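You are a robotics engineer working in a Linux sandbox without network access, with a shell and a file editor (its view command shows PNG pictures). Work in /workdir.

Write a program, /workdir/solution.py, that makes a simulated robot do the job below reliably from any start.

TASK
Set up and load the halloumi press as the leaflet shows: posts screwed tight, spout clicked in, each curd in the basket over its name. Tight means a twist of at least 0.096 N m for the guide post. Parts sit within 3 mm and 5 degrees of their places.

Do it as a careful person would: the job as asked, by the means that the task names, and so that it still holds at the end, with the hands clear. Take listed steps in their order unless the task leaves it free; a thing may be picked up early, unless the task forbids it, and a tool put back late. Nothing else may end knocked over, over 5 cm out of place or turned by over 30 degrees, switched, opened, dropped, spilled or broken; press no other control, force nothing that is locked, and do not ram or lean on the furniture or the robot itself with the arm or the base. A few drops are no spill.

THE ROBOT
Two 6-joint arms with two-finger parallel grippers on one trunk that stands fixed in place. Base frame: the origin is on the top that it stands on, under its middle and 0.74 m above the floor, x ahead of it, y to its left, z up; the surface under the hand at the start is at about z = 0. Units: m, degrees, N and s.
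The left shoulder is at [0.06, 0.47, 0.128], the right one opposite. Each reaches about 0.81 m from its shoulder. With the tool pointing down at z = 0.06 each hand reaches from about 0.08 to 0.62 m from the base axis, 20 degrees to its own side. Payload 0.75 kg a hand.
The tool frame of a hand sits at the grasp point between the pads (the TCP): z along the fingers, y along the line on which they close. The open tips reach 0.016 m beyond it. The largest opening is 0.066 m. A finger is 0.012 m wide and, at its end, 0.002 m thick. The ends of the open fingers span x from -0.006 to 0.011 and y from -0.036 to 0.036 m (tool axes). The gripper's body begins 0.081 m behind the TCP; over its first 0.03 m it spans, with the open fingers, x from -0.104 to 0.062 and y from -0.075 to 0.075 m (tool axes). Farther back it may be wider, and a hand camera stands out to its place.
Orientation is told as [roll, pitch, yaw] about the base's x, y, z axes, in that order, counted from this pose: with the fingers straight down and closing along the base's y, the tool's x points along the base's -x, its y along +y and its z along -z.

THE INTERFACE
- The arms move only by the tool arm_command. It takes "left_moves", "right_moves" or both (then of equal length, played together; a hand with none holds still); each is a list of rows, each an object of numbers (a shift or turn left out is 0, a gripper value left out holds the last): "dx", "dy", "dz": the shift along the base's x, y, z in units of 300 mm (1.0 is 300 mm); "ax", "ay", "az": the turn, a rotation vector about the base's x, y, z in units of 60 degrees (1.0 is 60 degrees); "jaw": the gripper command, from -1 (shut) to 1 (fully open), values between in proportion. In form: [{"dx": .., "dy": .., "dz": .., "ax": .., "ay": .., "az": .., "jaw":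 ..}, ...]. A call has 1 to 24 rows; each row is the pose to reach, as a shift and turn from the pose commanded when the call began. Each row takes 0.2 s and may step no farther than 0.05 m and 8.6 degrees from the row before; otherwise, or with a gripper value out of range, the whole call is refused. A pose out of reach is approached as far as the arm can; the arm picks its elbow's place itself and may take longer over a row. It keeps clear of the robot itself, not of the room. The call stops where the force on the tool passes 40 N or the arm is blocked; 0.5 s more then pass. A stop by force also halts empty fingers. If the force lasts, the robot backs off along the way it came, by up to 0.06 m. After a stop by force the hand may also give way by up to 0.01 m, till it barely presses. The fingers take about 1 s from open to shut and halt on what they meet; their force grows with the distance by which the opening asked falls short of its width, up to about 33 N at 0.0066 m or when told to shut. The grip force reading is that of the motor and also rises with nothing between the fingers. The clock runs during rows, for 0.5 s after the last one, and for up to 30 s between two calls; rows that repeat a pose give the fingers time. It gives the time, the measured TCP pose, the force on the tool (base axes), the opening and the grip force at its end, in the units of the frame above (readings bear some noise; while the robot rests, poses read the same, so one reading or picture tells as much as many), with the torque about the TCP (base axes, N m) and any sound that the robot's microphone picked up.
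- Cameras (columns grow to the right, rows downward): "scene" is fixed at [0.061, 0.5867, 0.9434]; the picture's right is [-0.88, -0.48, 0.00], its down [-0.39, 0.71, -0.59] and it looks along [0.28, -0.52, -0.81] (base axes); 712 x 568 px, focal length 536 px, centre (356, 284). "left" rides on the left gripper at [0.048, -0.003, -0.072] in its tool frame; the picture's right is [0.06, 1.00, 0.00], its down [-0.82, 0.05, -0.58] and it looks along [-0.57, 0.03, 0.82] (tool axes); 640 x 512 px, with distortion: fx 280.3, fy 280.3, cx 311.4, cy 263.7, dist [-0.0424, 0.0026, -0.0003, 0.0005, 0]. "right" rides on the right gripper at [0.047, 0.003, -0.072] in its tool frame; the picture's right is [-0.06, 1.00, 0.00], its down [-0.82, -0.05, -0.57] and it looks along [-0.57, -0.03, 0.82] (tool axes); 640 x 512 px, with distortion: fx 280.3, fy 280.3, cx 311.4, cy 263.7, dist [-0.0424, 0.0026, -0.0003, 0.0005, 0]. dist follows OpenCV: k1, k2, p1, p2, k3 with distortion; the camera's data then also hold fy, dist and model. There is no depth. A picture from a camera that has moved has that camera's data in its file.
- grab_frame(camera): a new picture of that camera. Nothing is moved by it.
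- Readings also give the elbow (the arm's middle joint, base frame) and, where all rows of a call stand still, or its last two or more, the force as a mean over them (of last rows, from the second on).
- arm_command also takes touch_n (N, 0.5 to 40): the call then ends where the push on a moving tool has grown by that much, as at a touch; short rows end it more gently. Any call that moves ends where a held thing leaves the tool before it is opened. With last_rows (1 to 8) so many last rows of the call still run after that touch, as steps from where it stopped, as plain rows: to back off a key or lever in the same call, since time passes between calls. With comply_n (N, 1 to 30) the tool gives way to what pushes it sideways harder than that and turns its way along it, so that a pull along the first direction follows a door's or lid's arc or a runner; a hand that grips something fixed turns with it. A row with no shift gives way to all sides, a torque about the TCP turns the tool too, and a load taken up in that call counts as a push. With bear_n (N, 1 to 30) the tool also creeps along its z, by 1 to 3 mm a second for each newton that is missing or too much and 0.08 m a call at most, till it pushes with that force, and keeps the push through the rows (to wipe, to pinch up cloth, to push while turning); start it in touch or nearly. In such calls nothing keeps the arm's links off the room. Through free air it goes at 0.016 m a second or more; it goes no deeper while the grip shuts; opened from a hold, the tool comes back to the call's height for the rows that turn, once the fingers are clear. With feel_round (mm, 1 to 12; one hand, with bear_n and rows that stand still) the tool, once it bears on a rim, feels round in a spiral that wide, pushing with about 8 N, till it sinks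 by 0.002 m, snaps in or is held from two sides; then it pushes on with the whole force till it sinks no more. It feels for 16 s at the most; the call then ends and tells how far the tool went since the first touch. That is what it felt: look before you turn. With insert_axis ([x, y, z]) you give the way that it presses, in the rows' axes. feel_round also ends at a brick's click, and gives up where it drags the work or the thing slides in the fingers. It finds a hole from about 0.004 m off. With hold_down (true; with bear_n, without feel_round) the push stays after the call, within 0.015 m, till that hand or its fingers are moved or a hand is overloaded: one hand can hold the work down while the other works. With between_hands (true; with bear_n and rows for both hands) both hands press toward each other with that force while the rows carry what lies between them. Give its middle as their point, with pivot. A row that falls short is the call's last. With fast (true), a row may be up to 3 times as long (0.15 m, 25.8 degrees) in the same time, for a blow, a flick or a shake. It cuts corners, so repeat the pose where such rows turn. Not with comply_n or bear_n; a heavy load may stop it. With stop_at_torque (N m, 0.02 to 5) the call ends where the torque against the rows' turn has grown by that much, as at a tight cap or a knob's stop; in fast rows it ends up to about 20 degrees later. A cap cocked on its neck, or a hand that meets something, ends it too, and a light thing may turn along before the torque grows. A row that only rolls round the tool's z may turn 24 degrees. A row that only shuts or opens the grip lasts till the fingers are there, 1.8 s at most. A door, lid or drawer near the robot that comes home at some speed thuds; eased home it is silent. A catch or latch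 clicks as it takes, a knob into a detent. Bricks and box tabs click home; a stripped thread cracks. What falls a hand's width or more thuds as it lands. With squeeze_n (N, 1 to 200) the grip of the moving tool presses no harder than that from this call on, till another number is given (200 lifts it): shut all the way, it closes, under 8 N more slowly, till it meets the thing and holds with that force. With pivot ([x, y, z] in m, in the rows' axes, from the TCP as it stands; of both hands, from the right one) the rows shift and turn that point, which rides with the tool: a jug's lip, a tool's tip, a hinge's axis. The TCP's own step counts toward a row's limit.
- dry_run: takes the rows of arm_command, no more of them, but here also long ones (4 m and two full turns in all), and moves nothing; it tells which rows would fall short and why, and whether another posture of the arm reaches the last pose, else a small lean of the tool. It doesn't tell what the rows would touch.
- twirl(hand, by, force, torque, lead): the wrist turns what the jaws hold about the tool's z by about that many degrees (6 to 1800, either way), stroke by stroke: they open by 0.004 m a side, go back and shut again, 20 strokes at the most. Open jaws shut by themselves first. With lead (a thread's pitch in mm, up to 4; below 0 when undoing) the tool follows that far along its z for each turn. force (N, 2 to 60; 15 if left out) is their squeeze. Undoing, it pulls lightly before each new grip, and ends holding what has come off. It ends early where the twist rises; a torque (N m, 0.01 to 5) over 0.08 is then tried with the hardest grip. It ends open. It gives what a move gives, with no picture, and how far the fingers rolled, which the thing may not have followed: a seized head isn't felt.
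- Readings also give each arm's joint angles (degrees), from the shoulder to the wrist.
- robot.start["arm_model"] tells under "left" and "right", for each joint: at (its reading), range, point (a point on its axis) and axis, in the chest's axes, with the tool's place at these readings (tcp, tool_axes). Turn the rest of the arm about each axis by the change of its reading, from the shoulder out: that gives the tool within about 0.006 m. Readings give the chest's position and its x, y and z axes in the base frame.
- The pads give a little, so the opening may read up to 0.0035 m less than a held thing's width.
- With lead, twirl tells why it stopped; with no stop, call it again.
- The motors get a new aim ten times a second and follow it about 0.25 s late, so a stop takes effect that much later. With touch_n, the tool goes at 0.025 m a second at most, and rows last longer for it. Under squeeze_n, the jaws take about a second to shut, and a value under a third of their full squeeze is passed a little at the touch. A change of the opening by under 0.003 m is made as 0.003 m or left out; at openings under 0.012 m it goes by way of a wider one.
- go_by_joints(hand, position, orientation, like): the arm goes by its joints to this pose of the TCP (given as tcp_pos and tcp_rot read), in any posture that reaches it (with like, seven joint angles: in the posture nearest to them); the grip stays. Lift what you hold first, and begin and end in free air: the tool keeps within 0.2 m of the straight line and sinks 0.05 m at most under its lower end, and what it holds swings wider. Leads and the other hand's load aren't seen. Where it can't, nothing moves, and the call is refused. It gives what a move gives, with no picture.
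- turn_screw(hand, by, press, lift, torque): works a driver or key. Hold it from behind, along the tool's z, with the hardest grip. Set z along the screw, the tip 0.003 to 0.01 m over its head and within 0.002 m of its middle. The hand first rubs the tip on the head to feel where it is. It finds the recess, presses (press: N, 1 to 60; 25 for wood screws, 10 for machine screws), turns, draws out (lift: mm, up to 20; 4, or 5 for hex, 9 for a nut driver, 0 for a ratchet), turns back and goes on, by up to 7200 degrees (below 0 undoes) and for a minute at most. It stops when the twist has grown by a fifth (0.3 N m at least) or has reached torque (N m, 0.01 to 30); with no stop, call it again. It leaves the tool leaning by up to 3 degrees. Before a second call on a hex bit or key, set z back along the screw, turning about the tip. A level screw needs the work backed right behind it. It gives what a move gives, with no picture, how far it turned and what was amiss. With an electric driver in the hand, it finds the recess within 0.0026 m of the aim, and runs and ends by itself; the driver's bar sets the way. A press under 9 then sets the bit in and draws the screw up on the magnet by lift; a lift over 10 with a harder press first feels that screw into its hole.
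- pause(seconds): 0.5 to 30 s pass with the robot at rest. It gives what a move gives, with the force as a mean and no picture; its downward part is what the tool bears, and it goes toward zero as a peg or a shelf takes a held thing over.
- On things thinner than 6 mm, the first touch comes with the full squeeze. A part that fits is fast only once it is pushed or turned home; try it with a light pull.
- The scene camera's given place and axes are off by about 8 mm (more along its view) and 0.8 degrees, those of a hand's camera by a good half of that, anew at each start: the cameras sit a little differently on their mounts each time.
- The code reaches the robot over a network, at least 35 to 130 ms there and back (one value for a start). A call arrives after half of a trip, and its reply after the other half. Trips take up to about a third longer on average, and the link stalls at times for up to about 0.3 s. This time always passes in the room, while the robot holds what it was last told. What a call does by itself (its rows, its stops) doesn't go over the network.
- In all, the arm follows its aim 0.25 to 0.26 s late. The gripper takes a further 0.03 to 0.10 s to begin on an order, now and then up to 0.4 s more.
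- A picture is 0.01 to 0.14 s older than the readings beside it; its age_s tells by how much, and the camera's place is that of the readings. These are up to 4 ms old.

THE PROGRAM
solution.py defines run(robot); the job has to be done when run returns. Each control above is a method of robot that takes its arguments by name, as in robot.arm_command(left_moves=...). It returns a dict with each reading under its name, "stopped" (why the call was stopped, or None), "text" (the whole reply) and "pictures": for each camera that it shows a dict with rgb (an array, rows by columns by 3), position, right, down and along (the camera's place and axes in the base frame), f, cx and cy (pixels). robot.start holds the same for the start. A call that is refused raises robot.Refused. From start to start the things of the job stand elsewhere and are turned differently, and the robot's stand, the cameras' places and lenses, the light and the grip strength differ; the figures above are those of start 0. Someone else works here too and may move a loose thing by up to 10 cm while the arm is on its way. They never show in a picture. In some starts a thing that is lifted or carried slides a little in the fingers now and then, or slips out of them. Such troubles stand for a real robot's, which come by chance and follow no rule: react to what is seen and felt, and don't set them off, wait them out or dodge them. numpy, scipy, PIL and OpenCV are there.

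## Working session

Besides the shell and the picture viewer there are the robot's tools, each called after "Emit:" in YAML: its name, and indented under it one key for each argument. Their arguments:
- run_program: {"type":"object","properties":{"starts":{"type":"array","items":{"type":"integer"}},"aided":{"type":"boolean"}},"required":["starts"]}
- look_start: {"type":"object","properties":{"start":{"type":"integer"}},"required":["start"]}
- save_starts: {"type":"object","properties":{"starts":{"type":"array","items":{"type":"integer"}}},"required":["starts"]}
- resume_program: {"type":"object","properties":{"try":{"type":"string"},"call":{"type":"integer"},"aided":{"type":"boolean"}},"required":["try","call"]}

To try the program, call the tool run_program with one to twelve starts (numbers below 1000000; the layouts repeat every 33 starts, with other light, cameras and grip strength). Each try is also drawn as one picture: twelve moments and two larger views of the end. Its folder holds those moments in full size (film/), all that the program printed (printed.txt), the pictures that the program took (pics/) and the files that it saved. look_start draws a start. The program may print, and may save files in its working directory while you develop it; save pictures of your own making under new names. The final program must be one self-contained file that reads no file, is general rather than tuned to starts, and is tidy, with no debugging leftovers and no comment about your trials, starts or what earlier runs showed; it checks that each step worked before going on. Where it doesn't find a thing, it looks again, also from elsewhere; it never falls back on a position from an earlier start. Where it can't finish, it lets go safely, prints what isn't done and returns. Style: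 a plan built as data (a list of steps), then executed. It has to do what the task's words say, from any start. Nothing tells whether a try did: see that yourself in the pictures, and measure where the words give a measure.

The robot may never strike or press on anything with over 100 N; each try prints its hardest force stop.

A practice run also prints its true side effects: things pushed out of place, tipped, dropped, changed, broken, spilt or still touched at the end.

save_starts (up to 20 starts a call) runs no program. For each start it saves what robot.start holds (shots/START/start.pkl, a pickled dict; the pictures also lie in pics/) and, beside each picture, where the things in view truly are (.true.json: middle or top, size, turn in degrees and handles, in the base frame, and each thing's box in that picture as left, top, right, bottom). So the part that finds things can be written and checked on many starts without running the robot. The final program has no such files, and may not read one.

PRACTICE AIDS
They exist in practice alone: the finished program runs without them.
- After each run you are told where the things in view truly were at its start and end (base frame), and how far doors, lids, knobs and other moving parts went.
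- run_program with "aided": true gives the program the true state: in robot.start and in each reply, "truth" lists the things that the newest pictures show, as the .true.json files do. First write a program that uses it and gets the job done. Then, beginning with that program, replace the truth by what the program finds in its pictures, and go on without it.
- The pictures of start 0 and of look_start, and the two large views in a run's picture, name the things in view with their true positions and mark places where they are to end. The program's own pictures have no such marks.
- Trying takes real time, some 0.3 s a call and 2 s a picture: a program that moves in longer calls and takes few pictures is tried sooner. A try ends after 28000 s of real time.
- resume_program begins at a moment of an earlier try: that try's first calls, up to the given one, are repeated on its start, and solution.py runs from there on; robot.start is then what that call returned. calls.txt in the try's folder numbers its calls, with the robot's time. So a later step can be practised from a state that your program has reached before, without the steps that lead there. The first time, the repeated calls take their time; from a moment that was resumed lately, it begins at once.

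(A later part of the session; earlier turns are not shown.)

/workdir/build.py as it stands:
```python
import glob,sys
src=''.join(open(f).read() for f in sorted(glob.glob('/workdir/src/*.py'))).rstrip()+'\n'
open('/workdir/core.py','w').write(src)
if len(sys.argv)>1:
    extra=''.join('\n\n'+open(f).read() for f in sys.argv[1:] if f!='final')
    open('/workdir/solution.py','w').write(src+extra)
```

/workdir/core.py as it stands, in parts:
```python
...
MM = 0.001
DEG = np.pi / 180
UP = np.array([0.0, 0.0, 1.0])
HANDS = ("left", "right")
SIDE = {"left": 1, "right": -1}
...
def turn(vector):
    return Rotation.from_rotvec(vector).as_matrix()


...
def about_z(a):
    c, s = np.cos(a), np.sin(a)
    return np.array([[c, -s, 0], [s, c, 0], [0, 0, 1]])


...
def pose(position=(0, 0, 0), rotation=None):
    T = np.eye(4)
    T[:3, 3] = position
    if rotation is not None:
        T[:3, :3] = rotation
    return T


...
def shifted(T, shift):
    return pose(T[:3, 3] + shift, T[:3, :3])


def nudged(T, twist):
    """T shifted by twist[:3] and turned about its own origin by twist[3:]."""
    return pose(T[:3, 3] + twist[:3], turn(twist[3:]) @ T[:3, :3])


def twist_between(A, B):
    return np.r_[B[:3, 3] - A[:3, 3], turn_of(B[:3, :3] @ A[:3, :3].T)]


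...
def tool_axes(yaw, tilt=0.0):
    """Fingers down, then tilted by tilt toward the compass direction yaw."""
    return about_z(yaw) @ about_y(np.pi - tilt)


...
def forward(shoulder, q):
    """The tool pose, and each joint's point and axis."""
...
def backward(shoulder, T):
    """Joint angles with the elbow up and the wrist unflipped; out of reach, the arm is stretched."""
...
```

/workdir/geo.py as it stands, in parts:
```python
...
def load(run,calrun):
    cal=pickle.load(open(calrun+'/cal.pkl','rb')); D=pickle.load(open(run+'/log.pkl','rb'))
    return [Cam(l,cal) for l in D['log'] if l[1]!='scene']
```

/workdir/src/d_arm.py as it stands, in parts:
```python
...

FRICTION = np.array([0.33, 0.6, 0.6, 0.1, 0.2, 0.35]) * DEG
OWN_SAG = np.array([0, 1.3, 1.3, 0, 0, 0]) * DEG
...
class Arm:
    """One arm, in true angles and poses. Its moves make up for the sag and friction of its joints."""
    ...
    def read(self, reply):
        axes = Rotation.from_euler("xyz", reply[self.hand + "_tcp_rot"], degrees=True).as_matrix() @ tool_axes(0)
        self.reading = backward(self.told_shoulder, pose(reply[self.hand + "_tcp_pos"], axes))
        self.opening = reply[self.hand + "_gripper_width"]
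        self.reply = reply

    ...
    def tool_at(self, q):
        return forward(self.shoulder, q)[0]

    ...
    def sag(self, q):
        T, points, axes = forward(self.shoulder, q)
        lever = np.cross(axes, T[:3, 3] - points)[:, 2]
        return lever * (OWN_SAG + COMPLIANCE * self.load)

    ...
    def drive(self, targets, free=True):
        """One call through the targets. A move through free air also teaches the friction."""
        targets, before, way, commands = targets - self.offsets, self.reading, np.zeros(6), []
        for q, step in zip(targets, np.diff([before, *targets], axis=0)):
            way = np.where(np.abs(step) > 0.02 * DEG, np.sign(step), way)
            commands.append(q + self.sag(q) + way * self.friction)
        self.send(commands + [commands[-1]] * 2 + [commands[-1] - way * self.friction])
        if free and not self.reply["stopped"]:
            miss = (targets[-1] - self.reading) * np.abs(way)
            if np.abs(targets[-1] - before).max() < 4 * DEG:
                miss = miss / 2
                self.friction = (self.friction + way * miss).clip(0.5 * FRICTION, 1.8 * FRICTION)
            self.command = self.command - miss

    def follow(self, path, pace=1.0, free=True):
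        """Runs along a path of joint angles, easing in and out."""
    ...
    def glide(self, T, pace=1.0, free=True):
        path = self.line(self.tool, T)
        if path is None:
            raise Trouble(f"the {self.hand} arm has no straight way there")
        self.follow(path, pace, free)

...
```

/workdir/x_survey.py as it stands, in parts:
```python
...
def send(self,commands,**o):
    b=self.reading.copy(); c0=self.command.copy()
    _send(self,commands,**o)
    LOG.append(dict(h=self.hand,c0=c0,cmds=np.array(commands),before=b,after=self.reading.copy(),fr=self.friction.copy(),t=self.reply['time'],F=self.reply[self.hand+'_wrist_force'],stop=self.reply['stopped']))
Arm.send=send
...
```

```bash
cd /workdir
python3 - <<'E'
s=open('/workdir/src/d_arm.py').read()
s=s.replace("FRICTION = np.array([0.33, 0.6, 0.6, 0.1, 0.2, 0.35]) * DEG","FRICTION = np.array([0.28, 0.5, 0.5, 0.05, 0.12, 0.0]) * DEG\nWIGGLE = np.array([0, 0, 0, 0, 0, 0.65]) * DEG")
s=s.replace("self.send(commands + [commands[-1]] * 2 + [commands[-1] - way * self.friction])","""commands = [command + WIGGLE * (-1) ** row for row, command in enumerate(commands + [commands[-1]] * 3)]
        self.send(commands + [targets[-1] + self.sag(targets[-1])])""")
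open('/workdir/src/d_arm.py','w').write(s)
E
cat > x_servo.py <<'E'
import pickle
LOG=[]
_send=Arm.send
def send(self,commands,**o):
    b=self.reading.copy(); c0=self.command.copy()
    _send(self,commands,**o)
    LOG.append(dict(h=self.hand,c0=c0,cmds=np.array(commands),before=b,after=self.reading.copy(),fr=self.friction.copy(),t=self.reply['time'],F=self.reply[self.hand+'_wrist_force'],stop=self.reply['stopped']))
Arm.send=send
def stance(arm, inward, radius, height, tilt, sway, roll):
    side=SIDE[arm.hand]; a=-side*inward*DEG
    return backward(arm.shoulder, pose(arm.shoulder*[1,1,0]+[radius*np.cos(a),radius*np.sin(a),height], about_z(a)@turn([side*sway*DEG,0,0])@tool_axes(0,tilt*DEG)@about_z(side*roll*DEG)))
def run(robot):
    np.set_printoptions(precision=2,suppress=True,linewidth=170)
    arms={h:Arm(robot,h) for h in HANDS}; views=[]
    def go(a,q): a.follow(np.linspace(a.q,q,20))
    for a in arms.values(): go(a,stance(a,-15,.25,.3,0,0,0))
    for a in arms.values():
        for s in [(45,.45,.2,10,0,0),(50,.62,.2,35,0,0),(30,.3,.15,0,0,0),(0,.69,.15,40,0,0),(60,.5,.2,30,25,30),(10,.5,.12,0,0,-50)]:
            q=stance(a,*s); T=a.tool_at(q); go(a,stance(a,s[0],min(s[1],.55),.28,*s[3:])); go(a,q)
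            e=lambda T: (twist_between(T,a.tool)*np.repeat([1e3,1/DEG],3))
            print(s,np.degrees(q),'\n  arr',e(T))
            for k in range(3): a.glide(T); print('  fix',e(T),np.degrees(a.friction))
            for dz in (10,20,25,27):
                U=shifted(T,-UP*dz*MM); a.glide(U,0.2); print('  down',dz,e(U))
            a.read(robot.pause(seconds=5)); print('  rest',e(U))
            go(a,stance(a,s[0],min(s[1],.55),.28,*s[3:]))
        go(a,stance(a,-15,.25,.3,0,0,0))
    pickle.dump(dict(log=LOG),open('log.pkl','wb'))
    print('\n'*40)
E
python3 build.py x_servo.py
```

```text
(no output)
```

Emit:
run_program:
  starts: [1]

```text
start 1: the program ran to its end; ended at 353 s after 140 calls; force stops 0; side effects: none; picture: runs/010_start1/film.png
truly, at the start (base frame, m): draining board middle [0.437, 0.057, 0.048], turned -87.0 degrees; whey cup middle [0.283, -0.1, 0.023], turned -99.0 degrees; rush basket middle [0.342, 0.306, 0.018], turned -139.0 degrees; plain curd middle [0.278, -0.189, 0.028], turned 23.0 degrees; curd follower middle [0.273, 0.394, 0.015], turned 154.0 degrees; rush basket middle [0.556, 0.487, 0.018], turned 112.0 degrees; mint curd middle [0.109, -0.135, 0.022], turned -20.0 degrees; curd follower middle [0.191, 0.302, 0.015], turned 118.0 degrees; rush basket middle [0.459, 0.32, 0.018], turned 70.0 degrees; plain curd middle [0.551, -0.199, 0.028], turned -87.0 degrees; curd follower middle [0.247, 0.496, 0.015], turned 71.0 degrees; rush basket middle [0.54, 0.295, 0.018], turned -90.0 degrees; chilli curd middle [0.713, -0.363, 0.022], turned -91.0 degrees; curd follower middle [0.663, 0.345, 0.015], turned 114.0 degrees; press beam middle [0.196, 0.036, 0.028], turned -93.0 degrees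; press weight middle [0.274, -0.437, 0.015], turned 158.0 degrees
truly, at the end (base frame, m): draining board middle [0.437, 0.057, 0.048], turned -87.0 degrees; whey cup middle [0.283, -0.1, 0.023], turned -99.0 degrees; rush basket middle [0.342, 0.306, 0.018], turned -139.0 degrees; plain curd middle [0.278, -0.189, 0.028], turned 23.0 degrees; curd follower middle [0.273, 0.394, 0.015], turned 154.0 degrees; rush basket middle [0.556, 0.487, 0.018], turned 112.0 degrees; mint curd middle [0.109, -0.135, 0.022], turned -20.0 degrees; curd follower middle [0.191, 0.302, 0.015], turned 118.0 degrees; rush basket middle [0.459, 0.32, 0.018], turned 70.0 degrees; plain curd middle [0.551, -0.199, 0.028], turned -87.0 degrees; curd follower middle [0.247, 0.496, 0.015], turned 71.0 degrees; rush basket middle [0.54, 0.295, 0.018], turned -90.0 degrees; chilli curd middle [0.713, -0.363, 0.022], turned -91.0 degrees; curd follower middle [0.663, 0.345, 0.015], turned 114.0 degrees; press beam middle [0.196, 0.036, 0.028], turned -93.0 degrees; press weight middle [0.274, -0.437, 0.015], turned 158.0 degrees
3 -0.35 -0.6   0.01  0.32  0.07]
  down 25 [-0.83 -0.85 -1.6  -0.39  0.    0.03]
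  down 27 [ 0.07 -0.05  1.1   0.21 -0.07 -0.04]
  rest [-0.03 -0.15  1.2   0.28 -0.13 -0.04]
(30, 0.3, 0.15, 0, 0, 0) [ 30.    -8.98 115.23   0.    73.76  -0.  ] 
  arr [ 0.39 -0.1  -3.8  -0.44  0.56  0.  ]
  fix [-0.41 -0.2   3.7   0.35 -0.61 -0.2 ] [0.21 0.26 0.25 0.03 0.06 0.  ]
  fix [-0.01  0.2   0.5   0.15 -0.26  0.  ] [0.21 0.36 0.31 0.03 0.06 0.  ]
  fix [-0.51 -0.5  -0.3  -0.05  0.09  0.1 ] [0.19 0.38 0.36 0.03 0.06 0.  ]
  down 10 [-0.51 -0.2  -0.7  -0.    0.   -0.1 ]
  down 20 [-0.41 -0.3   0.4   0.05 -0.09 -0.1 ]
  down 25 [ 0.09  0.   -0.6  -0.15  0.26  0.2 ]
  down 27 [-0.81  0.   -0.1   0.04  0.14  0.1 ]
  rest [-0.41  0.1   0.4   0.04  0.14  0.1 ]
(0, 0.69, 0.15, 40, 0, 0) [ 0.   47.76 38.91  0.   53.33  0.  ] 
  arr [ 0.6  0.9 -3.1 -0.   0.   0.1]
  fix [-0.1   1.1  -2.    0.08  0.2   0.16] [0.22 0.42 0.3  0.09 0.18 0.  ]
  fix [ 0.1   0.    0.4  -0.15  0.1   0.07] [0.23 0.5  0.25 0.04 0.22 0.  ]
  fix [-0.7  -0.7  -4.    0.08  0.4   0.06] [0.18 0.54 0.25 0.03 0.16 0.  ]
  down 10 [-0.7 -1.9 -6.5  0.   0.5 -0.4]
  down 20 [-1.1  -0.6  -1.3   0.08  0.5   0.06]
  down 25 [ 0.5   2.8   1.1  -0.15 -0.2   0.37]
  down 27 [-1.5  1.4 -2.3 -0.   0.5 -0. ]
  rest [-1.1  1.1 -0.7 -0.   0.3  0. ]
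(60, 0.5, 0.2, 30, 25, 30) [ 70.35  10.26  90.47 -33.04  55.61 -13.19] 
  arr [-1.5  -1.01 -2.1  -0.46  0.07  0.22]
  fix [-0.   -0.81 -1.7  -0.04  0.04  0.  ] [0.21 0.73 0.44 0.09 0.09 0.  ]
  fix [ 0.5   1.49  2.1   0.17 -0.02  0.19] [0.23 0.69 0.25 0.03 0.06 0.  ]
  fix [ 0.5   0.89  2.8   0.62 -0.23  0.03] [0.24 0.58 0.27 0.03 0.06 0.  ]
  down 10 [ 1.1   0.09  1.4   0.09 -0.13 -0.03]
  down 20 [-0.5  -1.01 -1.8  -0.2   0.32 -0.14]
  down 25 [ 0.9  -1.21 -0.2  -0.13 -0.07 -0.01]
  down 27 [-0.1  -0.01 -0.3  -0.14  0.03 -0.1 ]
  rest [-0.   -0.11  0.1  -0.04  0.04 -0.2 ]
(10, 0.5, 0.12, 0, 0, -50) [10.   30.2  67.01  0.   82.79 50.  ] 
  arr [-4.2  -0.02  4.3  -0.06 -0.08 -0.1 ]
  fix [ 0.8   0.08  3.5   0.02 -0.28 -0.2 ] [0.31 0.64 0.25 0.06 0.22 0.  ]
  fix [ 0.7   0.48  0.9   0.15 -0.13  0.4 ] [0.31 0.62 0.36 0.03 0.22 0.  ]
  fix [ 0.5   0.48 -0.1   0.15 -0.13  0.  ] [0.31 0.63 0.36 0.09 0.13 0.  ]
  down 10 [-0.9  -0.82 -1.   -0.23  0.19 -0.2 ]
  down 20 [-0.1  -0.12  1.    0.02 -0.28 -0.4 ]
  down 25 [-0.6  -0.42 -0.6  -0.01  0.14 -0.1 ]
  down 27 [-1.    0.18 -2.2  -0.02  0.28  0.1 ]
  rest [-0.6   0.18 -1.2   0.05  0.22  0.1 ]
```

```bash
cd /workdir; head -60 runs/010_start1/printed.txt | cut -c1-125
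```

```text
(45, 0.45, 0.2, 10, 0, 0) [-45.    10.99  81.77   0.    77.24  -0.  ] 
  arr [-1.1   0.8  -1.6   0.36  0.63 -0.63]
  fix [ 0.2  -1.1  -0.9  -0.21 -0.21 -0.  ] [0.24 0.49 0.39 0.04 0.06 0.  ]
  fix [-0.5  -0.4  -0.   -0.07 -0.07 -0.  ] [0.28 0.49 0.45 0.04 0.13 0.  ]
  fix [-0.4   0.7   0.2   0.07  0.07 -0.  ] [0.27 0.54 0.49 0.04 0.07 0.  ]
  down 10 [-0.5   0.8  -1.1   0.14  0.14 -0.1 ]
  down 20 [ 0.    0.1   0.1   0.07  0.07 -0.1 ]
  down 25 [-0.4   1.2  -1.1   0.14  0.14  0.3 ]
  down 27 [-0.3  -0.2   0.3  -0.21 -0.07 -0.02]
  rest [-0.3  -0.2   0.5  -0.28 -0.14 -0.02]
(50, 0.62, 0.2, 35, 0, 0) [-50.    31.01  57.24  -0.    56.75  -0.  ] 
  arr [-0.43  0.75  0.6   0.1  -0.13 -0.29]
  fix [ 0.07 -0.65 -0.3  -0.21  0.25  0.27] [0.27 0.56 0.25 0.09 0.06 0.  ]
  fix [ 1.17  0.35 -0.4  -0.02 -0.13  0.36] [0.27 0.59 0.25 0.03 0.06 0.  ]
  fix [-0.23  0.25 -0.4   0.15  0.13 -0.  ] [0.27 0.62 0.25 0.03 0.06 0.  ]
  down 10 [ 0.27 -0.25 -0.8  -0.08 -0.06 -0.2 ]
  down 20 [-0.83  1.65 -2.9   0.54  0.13 -0.23]
  down 25 [ 0.77 -0.45  2.   -0.28 -0.13  0.14]
  down 27 [ 0.77  0.25 -0.    0.13  0.    0.16]
  rest [ 0.67 -0.05  0.5   0.05 -0.06  0.16]
(30, 0.3, 0.15, 0, 0, 0) [-30.    -8.98 115.23  -0.    73.76   0.  ] 
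  arr [-1.41  1.7  -2.9   0.39  0.47  0.2 ]
  fix [ 1.49 -0.3   2.9  -0.31 -0.74  0.  ] [0.3  0.4  0.43 0.08 0.08 0.  ]
  fix [ 0.49 -0.4  -0.6   0.05  0.09 -0.1 ] [0.29 0.3  0.48 0.08 0.08 0.  ]
  fix [ 0.39  0.1  -0.6   0.19  0.12 -0.1 ] [0.29 0.41 0.53 0.08 0.08 0.  ]
  down 10 [-0.61 -0.5  -0.   -0.12  0.19 -0.1 ]
  down 20 [-0.11  0.7   0.4   0.04 -0.14  0.1 ]
  down 25 [ 0.09  0.1   0.1   0.05  0.09 -0.  ]
  down 27 [ 0.49  0.1  -0.6   0.04 -0.14  0.1 ]
  rest [ 0.69  0.2  -0.3  -0.01 -0.22  0.1 ]
(0, 0.69, 0.15, 40, 0, 0) [ 0.   47.76 38.91  0.   53.33  0.  ] 
  arr [-0.    2.1   0.6   0.08  0.    0.06]
  fix [-0.5   1.4  -2.6  -0.08  0.4   0.34] [0.35 0.43 0.51 0.03 0.19 0.  ]
  fix [-0.9 -0.5 -7.7  0.   0.6  0. ] [0.32 0.51 0.25 0.05 0.06 0.  ]
  fix [ 0.7  -0.4  -0.6  -0.08 -0.1   0.04] [0.33 0.59 0.25 0.03 0.12 0.  ]
  down 10 [ 0.2 -0.3 -5.1  0.   0.3 -0. ]
  down 20 [ 0.9  0.   0.2 -0.  -0.2 -0.1]
  down 25 [-0.5  -0.4  -0.9  -0.08  0.2  -0.06]
  down 27 [ 0.2   0.6  -0.3   0.23 -0.1  -0.11]
  rest [ 0.3   0.3   0.2   0.23 -0.1  -0.11]
(60, 0.5, 0.2, 30, 25, 30) [-70.35  10.26  90.47  33.04  55.61  13.19] 
  arr [ 0.5   0.91 -4.3   0.29  0.3   0.44]
  fix [-0.3   0.71  4.6  -0.44 -0.37 -0.21] [0.3  0.53 0.33 0.03 0.06 0.  ]
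  fix [ 0.7  -0.19  0.3  -0.12 -0.32 -0.03] [0.31 0.55 0.4  0.09 0.19 0.  ]
  fix [-0.2   0.21 -0.3   0.14  0.03 -0.2 ] [0.31 0.56 0.43 0.04 0.2  0.  ]
  down 10 [ 0.2   0.71 -0.1   0.22 -0.09  0.01]
  down 20 [ 0.2   0.41 -0.3   0.24  0.01 -0.1 ]
  down 25 [-0.4  -0.29 -1.2  -0.15  0.08  0.1 ]
  down 27 [-0.   -0.39  0.5  -0.15  0.08  0.2 ]
  rest [ 0.   -0.59  1.   -0.15  0.08  0.2 ]
(10, 0.5, 0.12, 0, 0, -50) [-10.    30.2   67.01  -0.    82.79 -50.  ] 
  arr [-2.5   0.82 -2.5  -0.04  0.36 -0.  ]
  fix [ 1.3   0.42  3.9  -0.05 -0.56 -0.  ] [0.32 0.65 0.29 0.04 0.16 0.  ]
  fix [-0.5   0.32 -1.3   0.09  0.21 -0.  ] [0.32 0.61 0.25 0.07 0.16 0.  ]
  fix [ 0.1   0.22 -0.1   0.    0.    0.2 ] [0.32 0.62 0.25 0.07 0.15 0.  ]
  down 10 [ 0.3   0.32  2.3   0.06 -0.08 -0.1 ]
  down 20 [ 0.2  -0.18  0.3  -0.09 -0.21  0.4 ]
  down 25 [ 0.7   0.32  0.1   0.13 -0.15 -0.  ]
  down 27 [-2.1   0.92 -0.6   0.25  0.48  0.2 ]
  rest [-1.3   0.82  0.9   0.18  0.41  0.1 ]
```

```bash
cd /workdir; cat > an7.py <<'E'
from core import *
import pickle,sys
np.set_printoptions(precision=2,suppress=True,linewidth=200,floatmode='fixed')
L=pickle.load(open('runs/010_start1/log.pkl','rb'))['log']
sh=np.array([.06,.47,.128]); h='left'
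T=None; out=[]
for l in L:
    if l['h']!=h: continue
    A=forward(sh,l['c0'])[0]
    if T is None: T=A
    C=[backward(sh,nudged(T,twist_between(A,forward(sh,c)[0]))) for c in l['cmds']]
    c0=backward(sh,T); T=forward(sh,C[-1])[0]
    out.append((c0,np.array(C),l))
for c0,C,l in out[12:46]:
    b=l['before']; a=l['after']
    print('n%2d'%len(C),'moved',np.degrees(a-b)[:5],'peak e',np.degrees(C[-2]-a)[:5],'rest e',np.degrees(C[-1]-a)[:5],l['F'])
E
python3 an7.py
```

```text
n10 moved [ 0.09 15.16 -8.92 -0.21 -6.14] peak e [-0.12 -0.41 -0.72  0.46 -0.33] rest e [-0.12 -1.04 -0.49  0.49 -0.26] [2.0, -1.7, 1.1]
n 5 moved [-0.03  0.35 -0.42 -0.08  0.07] peak e [-0.36 -0.54 -0.57  0.66 -0.23] rest e [-0.09 -1.17 -0.32  0.63 -0.29] [4.4, -4.4, 2.3]
n 5 moved [ 0.02 -0.09  0.21  0.45 -0.22] peak e [-0.11 -1.71 -0.21  0.35 -0.14] rest e [-0.11 -1.15 -0.44  0.25 -0.09] [3.2, -4.0, -0.1]
n 5 moved [-0.02  0.01 -0.14 -0.31  0.42] peak e [-0.09 -1.77 -0.59  0.39 -0.35] rest e [-0.09 -1.19 -0.32  0.40 -0.43] [-0.2, 0.2, -0.3]
n 6 moved [ 0.05 -0.07  2.23 -0.18 -2.45] peak e [-0.14 -1.80 -0.27  0.58 -0.10] rest e [-0.14 -1.19 -0.51  0.59 -0.04] [3.8, -5.3, 0.3]
n 6 moved [-0.03 -0.04  2.16  0.26 -1.52] peak e [-0.37 -0.50 -0.62  0.36 -0.34] rest e [-0.11 -1.12 -0.90  0.35 -0.27] [-3.3, 4.6, -3.8]
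n 5 moved [ 0.01  0.10  0.15 -0.08 -1.05] peak e [-0.13 -0.49 -0.14  0.38 -0.29] rest e [-0.13 -1.14 -0.41  0.39 -0.18] [2.1, -3.3, 1.2]
n 5 moved [-0.00  0.19  0.30  0.18 -0.08] peak e [-0.40 -0.63  0.14  0.22 -0.53] rest e [-0.12 -1.30 -0.25  0.21 -0.44] [1.3, 0.0, -1.2]
n11 moved [ -0.14 -15.54   3.92   0.00  11.52] peak e [ 0.02 -1.54 -0.03  0.13 -0.07] rest e [ 0.02 -0.94 -0.53  0.15 -0.27] [-3.0, 3.1, -3.8]
n16 moved [ 20.11 -26.52  25.33  -0.51  35.88] peak e [ 0.14 -0.99  0.42  0.33 -0.20] rest e [-0.14 -0.38 -0.08  0.36 -0.40] [-0.8, -0.5, 0.2]
n11 moved [  0.12   2.03  24.41   0.41 -25.44] peak e [-0.22  0.21 -0.12  0.29 -0.63] rest e [-0.22 -0.41 -0.61  0.27 -0.43] [-2.4, 0.2, -2.8]
n 5 moved [-0.06 -0.57 -0.56  0.00 -0.27] peak e [-0.46 -0.60 -0.96  0.15 -0.40] rest e [-0.17 -0.00 -0.46  0.17 -0.20] [-2.0, 1.7, -1.3]
n 5 moved [-0.05  0.62  0.05 -0.10  0.23] peak e [-0.44 -0.01 -0.01  0.14 -0.22] rest e [-0.14 -0.42 -0.43  0.22 -0.31] [0.2, 0.3, -1.2]
n 5 moved [ 0.01  0.00 -0.00  0.10  0.10] peak e [-0.14 -0.82  0.10  0.12 -0.40] rest e [-0.13 -0.53 -0.38  0.11 -0.40] [0.3, 0.4, -1.1]
n 6 moved [ 0.01  0.37  1.49 -0.31 -1.96] peak e [-0.14 -0.03  0.12  0.35 -0.49] rest e [-0.14 -0.43 -0.41  0.43 -0.41] [0.7, -0.2, -1.1]
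n 6 moved [ 0.05  0.46  1.46  0.32 -2.12] peak e [-0.18  0.14  0.02  0.24 -0.46] rest e [-0.19 -0.26 -0.51  0.22 -0.33] [0.1, -0.3, -1.8]
n 5 moved [-0.01  0.58  0.46 -0.11 -0.84] peak e [-0.46  0.08  0.11  0.26 -0.58] rest e [-0.17 -0.41 -0.37  0.28 -0.47] [-0.5, -1.1, -1.5]
n 5 moved [-0.03  0.13  0.41  0.11 -0.74] peak e [-0.46  0.03  0.04  0.17 -0.36] rest e [-0.16 -0.43 -0.49  0.17 -0.19] [0.5, -1.6, -0.5]
n12 moved [ -0.03  -3.04 -27.87  -0.11  30.50] peak e [-0.16 -1.02 -0.33  0.26 -0.09] rest e [-0.16 -0.59  0.16  0.26 -0.15] [3.1, -1.4, 1.6]
n18 moved [ 30.07  22.69 -18.09   0.03 -43.60] peak e [ 0.21 -0.41 -0.70  0.30 -0.50] rest e [-0.09 -0.84 -0.21  0.29 -0.43] [-3.3, 0.5, -2.7]
n13 moved [  0.10  35.42 -34.23  -0.05  -1.59] peak e [-0.25 -0.71 -0.31  0.34 -0.77] rest e [-0.25 -1.13  0.18  0.33 -0.70] [-13.9, 0.8, -2.0]
n 5 moved [-0.09  0.18  0.11  0.14  0.11] peak e [-0.46 -1.31  0.68  0.20 -0.99] rest e [-0.15 -1.32  0.21  0.19 -0.94] [-14.3, 0.0, -1.8]
n 5 moved [-0.14 -0.03  0.95 -0.08 -0.72] peak e [-0.41 -1.71 -0.23  0.26 -0.52] rest e [-0.06 -1.29 -0.73  0.27 -0.34] [-10.1, -1.2, -3.7]
n 5 moved [ 0.02 -0.00 -1.05 -0.06  0.36] peak e [ 0.26 -1.86 -0.41  0.28 -0.38] rest e [-0.06 -1.36 -0.14  0.32 -0.45] [-10.0, 0.0, -2.4]
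n 6 moved [-0.00  0.03  2.53  0.05 -2.17] peak e [-0.04 -2.21 -0.17  0.28 -0.39] rest e [-0.04 -1.63 -0.40  0.29 -0.27] [-0.6, -0.9, -1.3]
n 5 moved [ 0.05 -0.24  1.55 -0.13 -1.82] peak e [ 0.24 -2.34  0.12  0.41 -0.31] rest e [-0.09 -1.60 -0.08  0.43 -0.27] [-0.2, 0.0, -1.5]
n 5 moved [-0.03 -0.08  1.15 -0.02 -0.66] peak e [-0.40 -2.36  0.08  0.55 -0.50] rest e [-0.08 -1.56 -0.22  0.51 -0.47] [-8.2, 0.0, -2.3]
n 5 moved [ 0.03 -0.01  0.42  0.25 -0.71] peak e [-0.11 -1.54 -0.00  0.43 -0.31] rest e [-0.10 -1.54 -0.32  0.32 -0.19] [-1.1, -0.5, -1.7]
n14 moved [ -0.09 -35.39  27.56  -0.07   7.33] peak e [-0.01 -1.67  0.15  0.28 -0.33] rest e [-0.01 -0.85 -0.09  0.29 -0.40] [-1.6, -0.6, -2.1]
n16 moved [-33.76  -1.39   2.29  13.74   6.14] peak e [-0.52 -1.68  0.14  0.55 -0.16] rest e [-0.20 -0.84 -0.12  0.52 -0.22] [4.3, -3.9, 3.2]
n16 moved [-36.58  -1.34   1.89  14.61   7.44] peak e [-0.45 -1.77  0.51  0.99 -0.54] rest e [-0.13 -0.93  0.25  0.96 -0.60] [0.6, -0.9, -0.3]
n 9 moved [  0.18   1.04  14.69   4.60 -13.24] peak e [ 0.10 -0.29  0.11  1.21 -0.49] rest e [-0.22 -1.13 -0.13  1.18 -0.44] [0.1, -1.3, -2.0]
n 5 moved [-0.13 -0.92 -0.08  0.18 -0.17] peak e [-0.50 -1.34 -0.56  1.01 -0.34] rest e [-0.18 -0.52 -0.28  1.00 -0.30] [-0.3, 1.0, 0.2]
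n 5 moved [ 0.03  0.57 -0.02  0.22 -0.11] peak e [ 0.12 -0.26 -0.68  0.75 -0.04] rest e [-0.18 -0.79 -0.34  0.77 -0.12] [1.0, -2.7, 0.8]
```

```bash
cd /workdir && ls && wc -l src/*.py && cat build.py
```

```text
__pycache__
an1.py
an2.py
an3.py
an4.py
an5.py
an6.py
an7.py
an8.py
an9.py
build.py
core.py
devlib.py
dims.py
dv.py
geo.py
kin.py
m1.py
m2.py
m3.py
m4.py
m5.py
mont.py
pics
runs
sfm.py
shots
solution.py
src
start0
t_cal.py
v
x_servo.py
x_survey.py
  144 src/a_base.py
  119 src/b_shapes.py
  194 src/c_sight.py
  125 src/d_arm.py
  109 src/e_calibration.py
  691 total
import glob,sys
src=''.join(open(f).read() for f in sorted(glob.glob('/workdir/src/*.py'))).rstrip()+'\n'
open('/workdir/core.py','w').write(src)
if len(sys.argv)>1:
    extra=''.join('\n\n'+open(f).read() for f in sys.argv[1:] if f!='final')
    open('/workdir/solution.py','w').write(src+extra)
```

```bash
cd /workdir && cat src/a_base.py src/b_shapes.py
```

```text
"""Sets up and loads the halloumi press in the order of its leaflet.

The arms first calibrate themselves from their own pictures. Every part has a
mesh model that is fitted to the edges in those pictures: on the table, in the
fingers and in its place. The job is a list of steps, each one checked by sight.
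"""
import itertools
from dataclasses import dataclass, field

import cv2
import numpy as np
from scipy import sparse
from scipy.optimize import linear_sum_assignment
from scipy.spatial import cKDTree
from scipy.spatial.transform import Rotation

MM = 0.001
DEG = np.pi / 180
UP = np.array([0.0, 0.0, 1.0])
HANDS = ("left", "right")
SIDE = {"left": 1, "right": -1}


class Trouble(Exception):
    """A step did not go as it should."""


# ---------------------------------------------------------------- rigid poses

def turn(vector):
    return Rotation.from_rotvec(vector).as_matrix()


def turn_of(matrix):
    return Rotation.from_matrix(matrix).as_rotvec()


def about_z(a):
    c, s = np.cos(a), np.sin(a)
    return np.array([[c, -s, 0], [s, c, 0], [0, 0, 1]])


def about_y(a):
    c, s = np.cos(a), np.sin(a)
    return np.array([[c, 0, s], [0, 1, 0], [-s, 0, c]])


def pose(position=(0, 0, 0), rotation=None):
    T = np.eye(4)
    T[:3, 3] = position
    if rotation is not None:
        T[:3, :3] = rotation
    return T


def inverse(T):
    return pose(-T[:3, :3].T @ T[:3, 3], T[:3, :3].T)


def apply(T, points):
    return np.asarray(points) @ T[:3, :3].T + T[:3, 3]


def shifted(T, shift):
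    return pose(T[:3, 3] + shift, T[:3, :3])


def nudged(T, twist):
    """T shifted by twist[:3] and turned about its own origin by twist[3:]."""
    return pose(T[:3, 3] + twist[:3], turn(twist[3:]) @ T[:3, :3])


def twist_between(A, B):
    return np.r_[B[:3, 3] - A[:3, 3], turn_of(B[:3, :3] @ A[:3, :3].T)]


def norm(v):
    return np.linalg.norm(v, axis=-1)


def unit(v):
    return v / np.maximum(norm(v), 1e-12)[..., None]


def orthonormal(matrix):
    u, _, v = np.linalg.svd(matrix)
    return u @ v


def wrap(angle):
    return (angle + np.pi) % (2 * np.pi) - np.pi


def heading(T):
    return np.arctan2(T[1, 0], T[0, 0])


def lean(T):
    return np.arccos(np.clip(T[2, 2], -1, 1))


def tool_axes(yaw, tilt=0.0):
    """Fingers down, then tilted by tilt toward the compass direction yaw."""
    return about_z(yaw) @ about_y(np.pi - tilt)


# ----------------------------------------------------------------- kinematics

LINKS = np.array([[0, 0, 0], [0, 0, 0], [0.05955, 0, 0.3], [0, 0, 0.2], [0, 0, 0.1], [0, 0, 0.1047]])
TCP_BEYOND_ROLL = 0.095
JOINT_LOW = np.array([-120, -95, 29, -130, 18, -166]) * DEG
JOINT_HIGH = np.array([120, 66, 165, 130, 120, 166]) * DEG


def forward(shoulder, q):
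    """The tool pose, and each joint's point and axis."""
    R, p, points, axes = np.eye(3), shoulder, [], []
    for i, link in enumerate(LINKS):
        bends = i in (1, 2, 4)
        p = p + R @ link
        points.append(p)
        axes.append(R[:, 1 if bends else 2])
        R = R @ (about_y(q[i]) if bends else about_z(q[i]))
    return pose(p + R[:, 2] * TCP_BEYOND_ROLL, R), np.array(points), np.array(axes)


def backward(shoulder, T):
    """Joint angles with the elbow up and the wrist unflipped; out of reach, the arm is stretched."""
    wrist = T[:3, 3] - T[:3, 2] * (LINKS[5, 2] + TCP_BEYOND_ROLL) - shoulder
    upper, fore, span = norm(LINKS[2]), LINKS[3, 2] + LINKS[4, 2], norm(wrist)
    cos_bend = np.clip((span ** 2 - upper ** 2 - fore ** 2) / (2 * upper * fore), -1, 1)
    bend, crook = np.arccos(cos_bend), np.arctan2(LINKS[2, 0], LINKS[2, 2])
    waist = np.arctan2(wrist[1], wrist[0])
    lift = (np.arctan2(norm(wrist[:2]), wrist[2]) - crook
            - np.arctan2(fore * np.sin(bend), upper + fore * cos_bend))
    W = (about_z(waist) @ about_y(lift + bend + crook)).T @ T[:3, :3]
    return np.array([waist, lift, bend + crook, np.arctan2(W[1, 2], W[0, 2]),
                     np.arccos(np.clip(W[2, 2], -1, 1)), np.arctan2(W[2, 1], -W[2, 0])])


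def within_limits(q, grace=0.0):
    return bool(((JOINT_LOW - grace < q) & (q < JOINT_HIGH + grace)).all())


# --------------------------------------------------------------------- shapes
# A shape is a list of lofts: stacks of closed rings of points, in millimetres.

def lathe(profile, x=0.0, y=0.0, sides=32):
    """A round body from (radius, height) pairs, bottom first and up the outside."""
    a = np.arange(sides) * 2 * np.pi / sides
    return np.array([np.c_[x + r * np.cos(a), y + r * np.sin(a), np.full(sides, z)] for r, z in profile])


def solid(*rings):
    """A convex body between anticlockwise rings, closed at both ends."""
    rings = np.array(rings, float)
    ends = [np.broadcast_to(ring.mean(0), ring.shape) for ring in (rings[0], rings[-1])]
    return np.array([ends[0], *rings, ends[1]])


def prism(outline, z0, z1):
    return solid(*[[(x, y, z) for x, y in outline] for z in (z0, z1)])


def box(x0, x1, y0, y1, z0, z1):
    return prism([(x0, y0), (x1, y0), (x1, y1), (x0, y1)], z0, z1)


def hoop(inner, outer, z0, z1, x=0.0, y=0.0):
    return lathe([(outer, z0), (outer, z1), (inner, z1), (inner, z0)], x, y, 24)


def mirrored(loft):
    return loft[:, ::-1] * [1, -1, 1]


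class Shape:
    """Triangles (what it hides), edge samples (what it looks like) and skin points (what it touches)."""

    def __init__(self, lofts, step=2.0, grain=3.0):
        triangles, edges = [], []
        for rings in lofts:
            ahead = np.roll(rings, -1, 1)
            a, b, c, d = rings[:-1], ahead[:-1], ahead[1:], rings[1:]
            normal = unit(np.cross(c - a, d - b))
            triangles += [np.stack([a, b, c], 2), np.stack([a, c, d], 2)]
            padded = np.concatenate([-normal[:1], normal, -normal[-1:]])
            edges.append(np.stack([rings, ahead, padded[:-1], padded[1:]], 2).reshape(-1, 4, 3))
            walls = slice(int(np.ptp(rings[0], axis=0).max() == 0),
                          len(a) - int(np.ptp(rings[-1], axis=0).max() == 0))
            edges.append(np.stack([a, d, np.roll(normal, 1, 1), normal], 2)[walls].reshape(-1, 4, 3))
        triangles = np.concatenate([t.reshape(-1, 3, 3) for t in triangles])
        area = norm(np.cross(triangles[:, 1] - triangles[:, 0], triangles[:, 2] - triangles[:, 0])) / 2
        self.triangles = triangles[area > 1e-6] * MM

        edges = np.concatenate(edges)
        count = np.ceil(norm(edges[:, 1] - edges[:, 0]) / step).astype(int)
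        share = np.concatenate([(np.arange(n) + 0.5) / max(n, 1) for n in count])[:, None]
        edges = np.repeat(edges, count, 0)
        self.points = (edges[:, 0] * (1 - share) + edges[:, 1] * share) * MM
        self.tangents = unit(edges[:, 1] - edges[:, 0])
        self.normals = edges[:, 2:]
        self.crease = (self.normals[:, 0] * self.normals[:, 1]).sum(1) < 0.7

        rng = np.random.default_rng(0)
        chosen = rng.choice(len(area), int(6 * area.sum() / grain ** 2), p=area / area.sum())
        skin = np.einsum("nk,nkd->nd", rng.dirichlet([1, 1, 1], len(chosen)), triangles[chosen])
        skin = np.vstack([self.points[self.crease] / MM, skin])
        self.skin = skin[np.unique(np.floor(skin / grain), axis=0, return_index=True)[1]] * MM
        corners = self.triangles.reshape(-1, 3)
        self.centre = (corners.min(0) + corners.max(0)) / 2
        self.radius = norm(corners - self.centre).max()


# The board's frame: origin on the table under the middle of its top, x away from the names.
DECK = 86
FRONT = -49.5
RING_Y = (99, 33, -33, -99)
STUD_Y = 157
STUD_TOP = 95.5
CUP_SEAT = (-105, 0, 7.5)
CRADLE_SEAT = (FRONT - 0.5, 0, 65.7)
PEG_Y = 66
PEG_TOP = 55
BEAM_TOP = 16
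POST_LENGTH = 125
CURD_HEIGHT = 44
BASKET_FLOOR = 3
FOLLOWER_HEIGHT = 30

SPOUT_WALLS = [box(0, 21.4, 9.2, 11.8, 2, 16), prism([(21.4, 9.2), (49, 4.5), (49, 6.7), (21.4, 11.8)], 2, 10)]
BOARD_SIDES = [box(-59.5, 59.5, 130, 159.5, 0, 61), box(-70, FRONT, 13.3, 16.4, 65.7, 70.6),
               lathe([(3.7, DECK), (3.7, STUD_TOP), (0, STUD_TOP)], 0, STUD_Y, 16)]
SHAPES = {
    "board": Shape([box(FRONT, -FRONT, -179.7, 179.7, 61, DECK), box(-139, -39.5, -34, 34, 0, 7.5),
                    box(-39.5, -8.5, -130, 130, 0, 7), box(-70, FRONT, -16.4, 16.4, 58.7, 65.7),
                    hoop(24.1, 28.1, 7.5, 13, CUP_SEAT[0]), *[hoop(27, 31.7, DECK, 90.4, 0, y) for y in RING_Y],
                    *BOARD_SIDES, *map(mirrored, BOARD_SIDES)], step=3),
    "beam": Shape([box(-18, 18, -176, 176, 0, BEAM_TOP),
                   *[lathe([(10, BEAM_TOP), (10, BEAM_TOP - 0.5)], 0, y, 24) for y in (-STUD_Y, STUD_Y)],
                   *[lathe([(6, BEAM_TOP), (6, 50), (3.7, PEG_TOP), (0, PEG_TOP)], 0, y, 16) for y in (-PEG_Y, PEG_Y)]]),
    "post": Shape([lathe([(0, 0), (15.5, 0), (15.5, 12), (9, 12), (9, 115), (6, POST_LENGTH), (0, POST_LENGTH)])]),
    "cup": Shape([lathe([(0, 0), (22.8, 0), (26.2, 46), (23, 46), (20.6, 3), (0, 3)])]),
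    "spout": Shape([prism([(0, -11.8), (21.4, -11.8), (49, -6.7), (49, 6.7), (21.4, 11.8), (0, 11.8)], 0, 2),
                    *SPOUT_WALLS, *map(mirrored, SPOUT_WALLS)], step=1.5, grain=2),
    "basket": Shape([lathe([(0, 0), (24.8, 0), (29, 35.8), (25.6, 35.8), (22.5, BASKET_FLOOR), (0, BASKET_FLOOR)])]),
    "curd": Shape([lathe([(0, 0), (20.4, 0), (24.2, CURD_HEIGHT - 2), (22.5, CURD_HEIGHT), (0, CURD_HEIGHT)])]),
    "follower": Shape([lathe([(0, 0), (23.5, 0), (23.5, 7.8), (8.9, 7.8), (8.9, FOLLOWER_HEIGHT), (0, FOLLOWER_HEIGHT)])]),
    "weight": Shape([lathe([(6.5, 0), (25, 0), (25, 30), (6.5, 30), (6.5, 0)])]),
    "leaflet": Shape([solid([(0, -190, 0), (2, -190, 0), (2, 190, 0), (0, 190, 0)],
                            [(156, -190, 270), (158, -190, 270), (158, 190, 270), (156, 190, 270)])], step=6, grain=8),
}

# One finger in the tool's axes, its gripping face at y = 0, and the gripper's body.
FINGER_BLADE = solid([(-28, 7, -56), (19, 7, -56), (11, 31, -56), (-16, 31, -56)],
                     [(-16, 4, -25), (15, 4, -25), (10.5, 31, -25), (-6, 16, -25)],
                     [(-2, 0, 15.4), (7, 0, 17.9), (7, 2, 17.9), (-2, 2, 15.4)])
FINGER_ROOT = box(-30, 26, 7, 42, -81, -42)
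FINGERS = {1: Shape([FINGER_BLADE, FINGER_ROOT]), -1: Shape([mirrored(FINGER_BLADE), mirrored(FINGER_ROOT)])}
GRIPPER_BODY = Shape([box(-104, 62, -75, 75, -112, -81), box(-60, 40, -45, 45, -220, -112),
                      box(30, 62, -22, 22, -95, -62)], step=10, grain=10)
```

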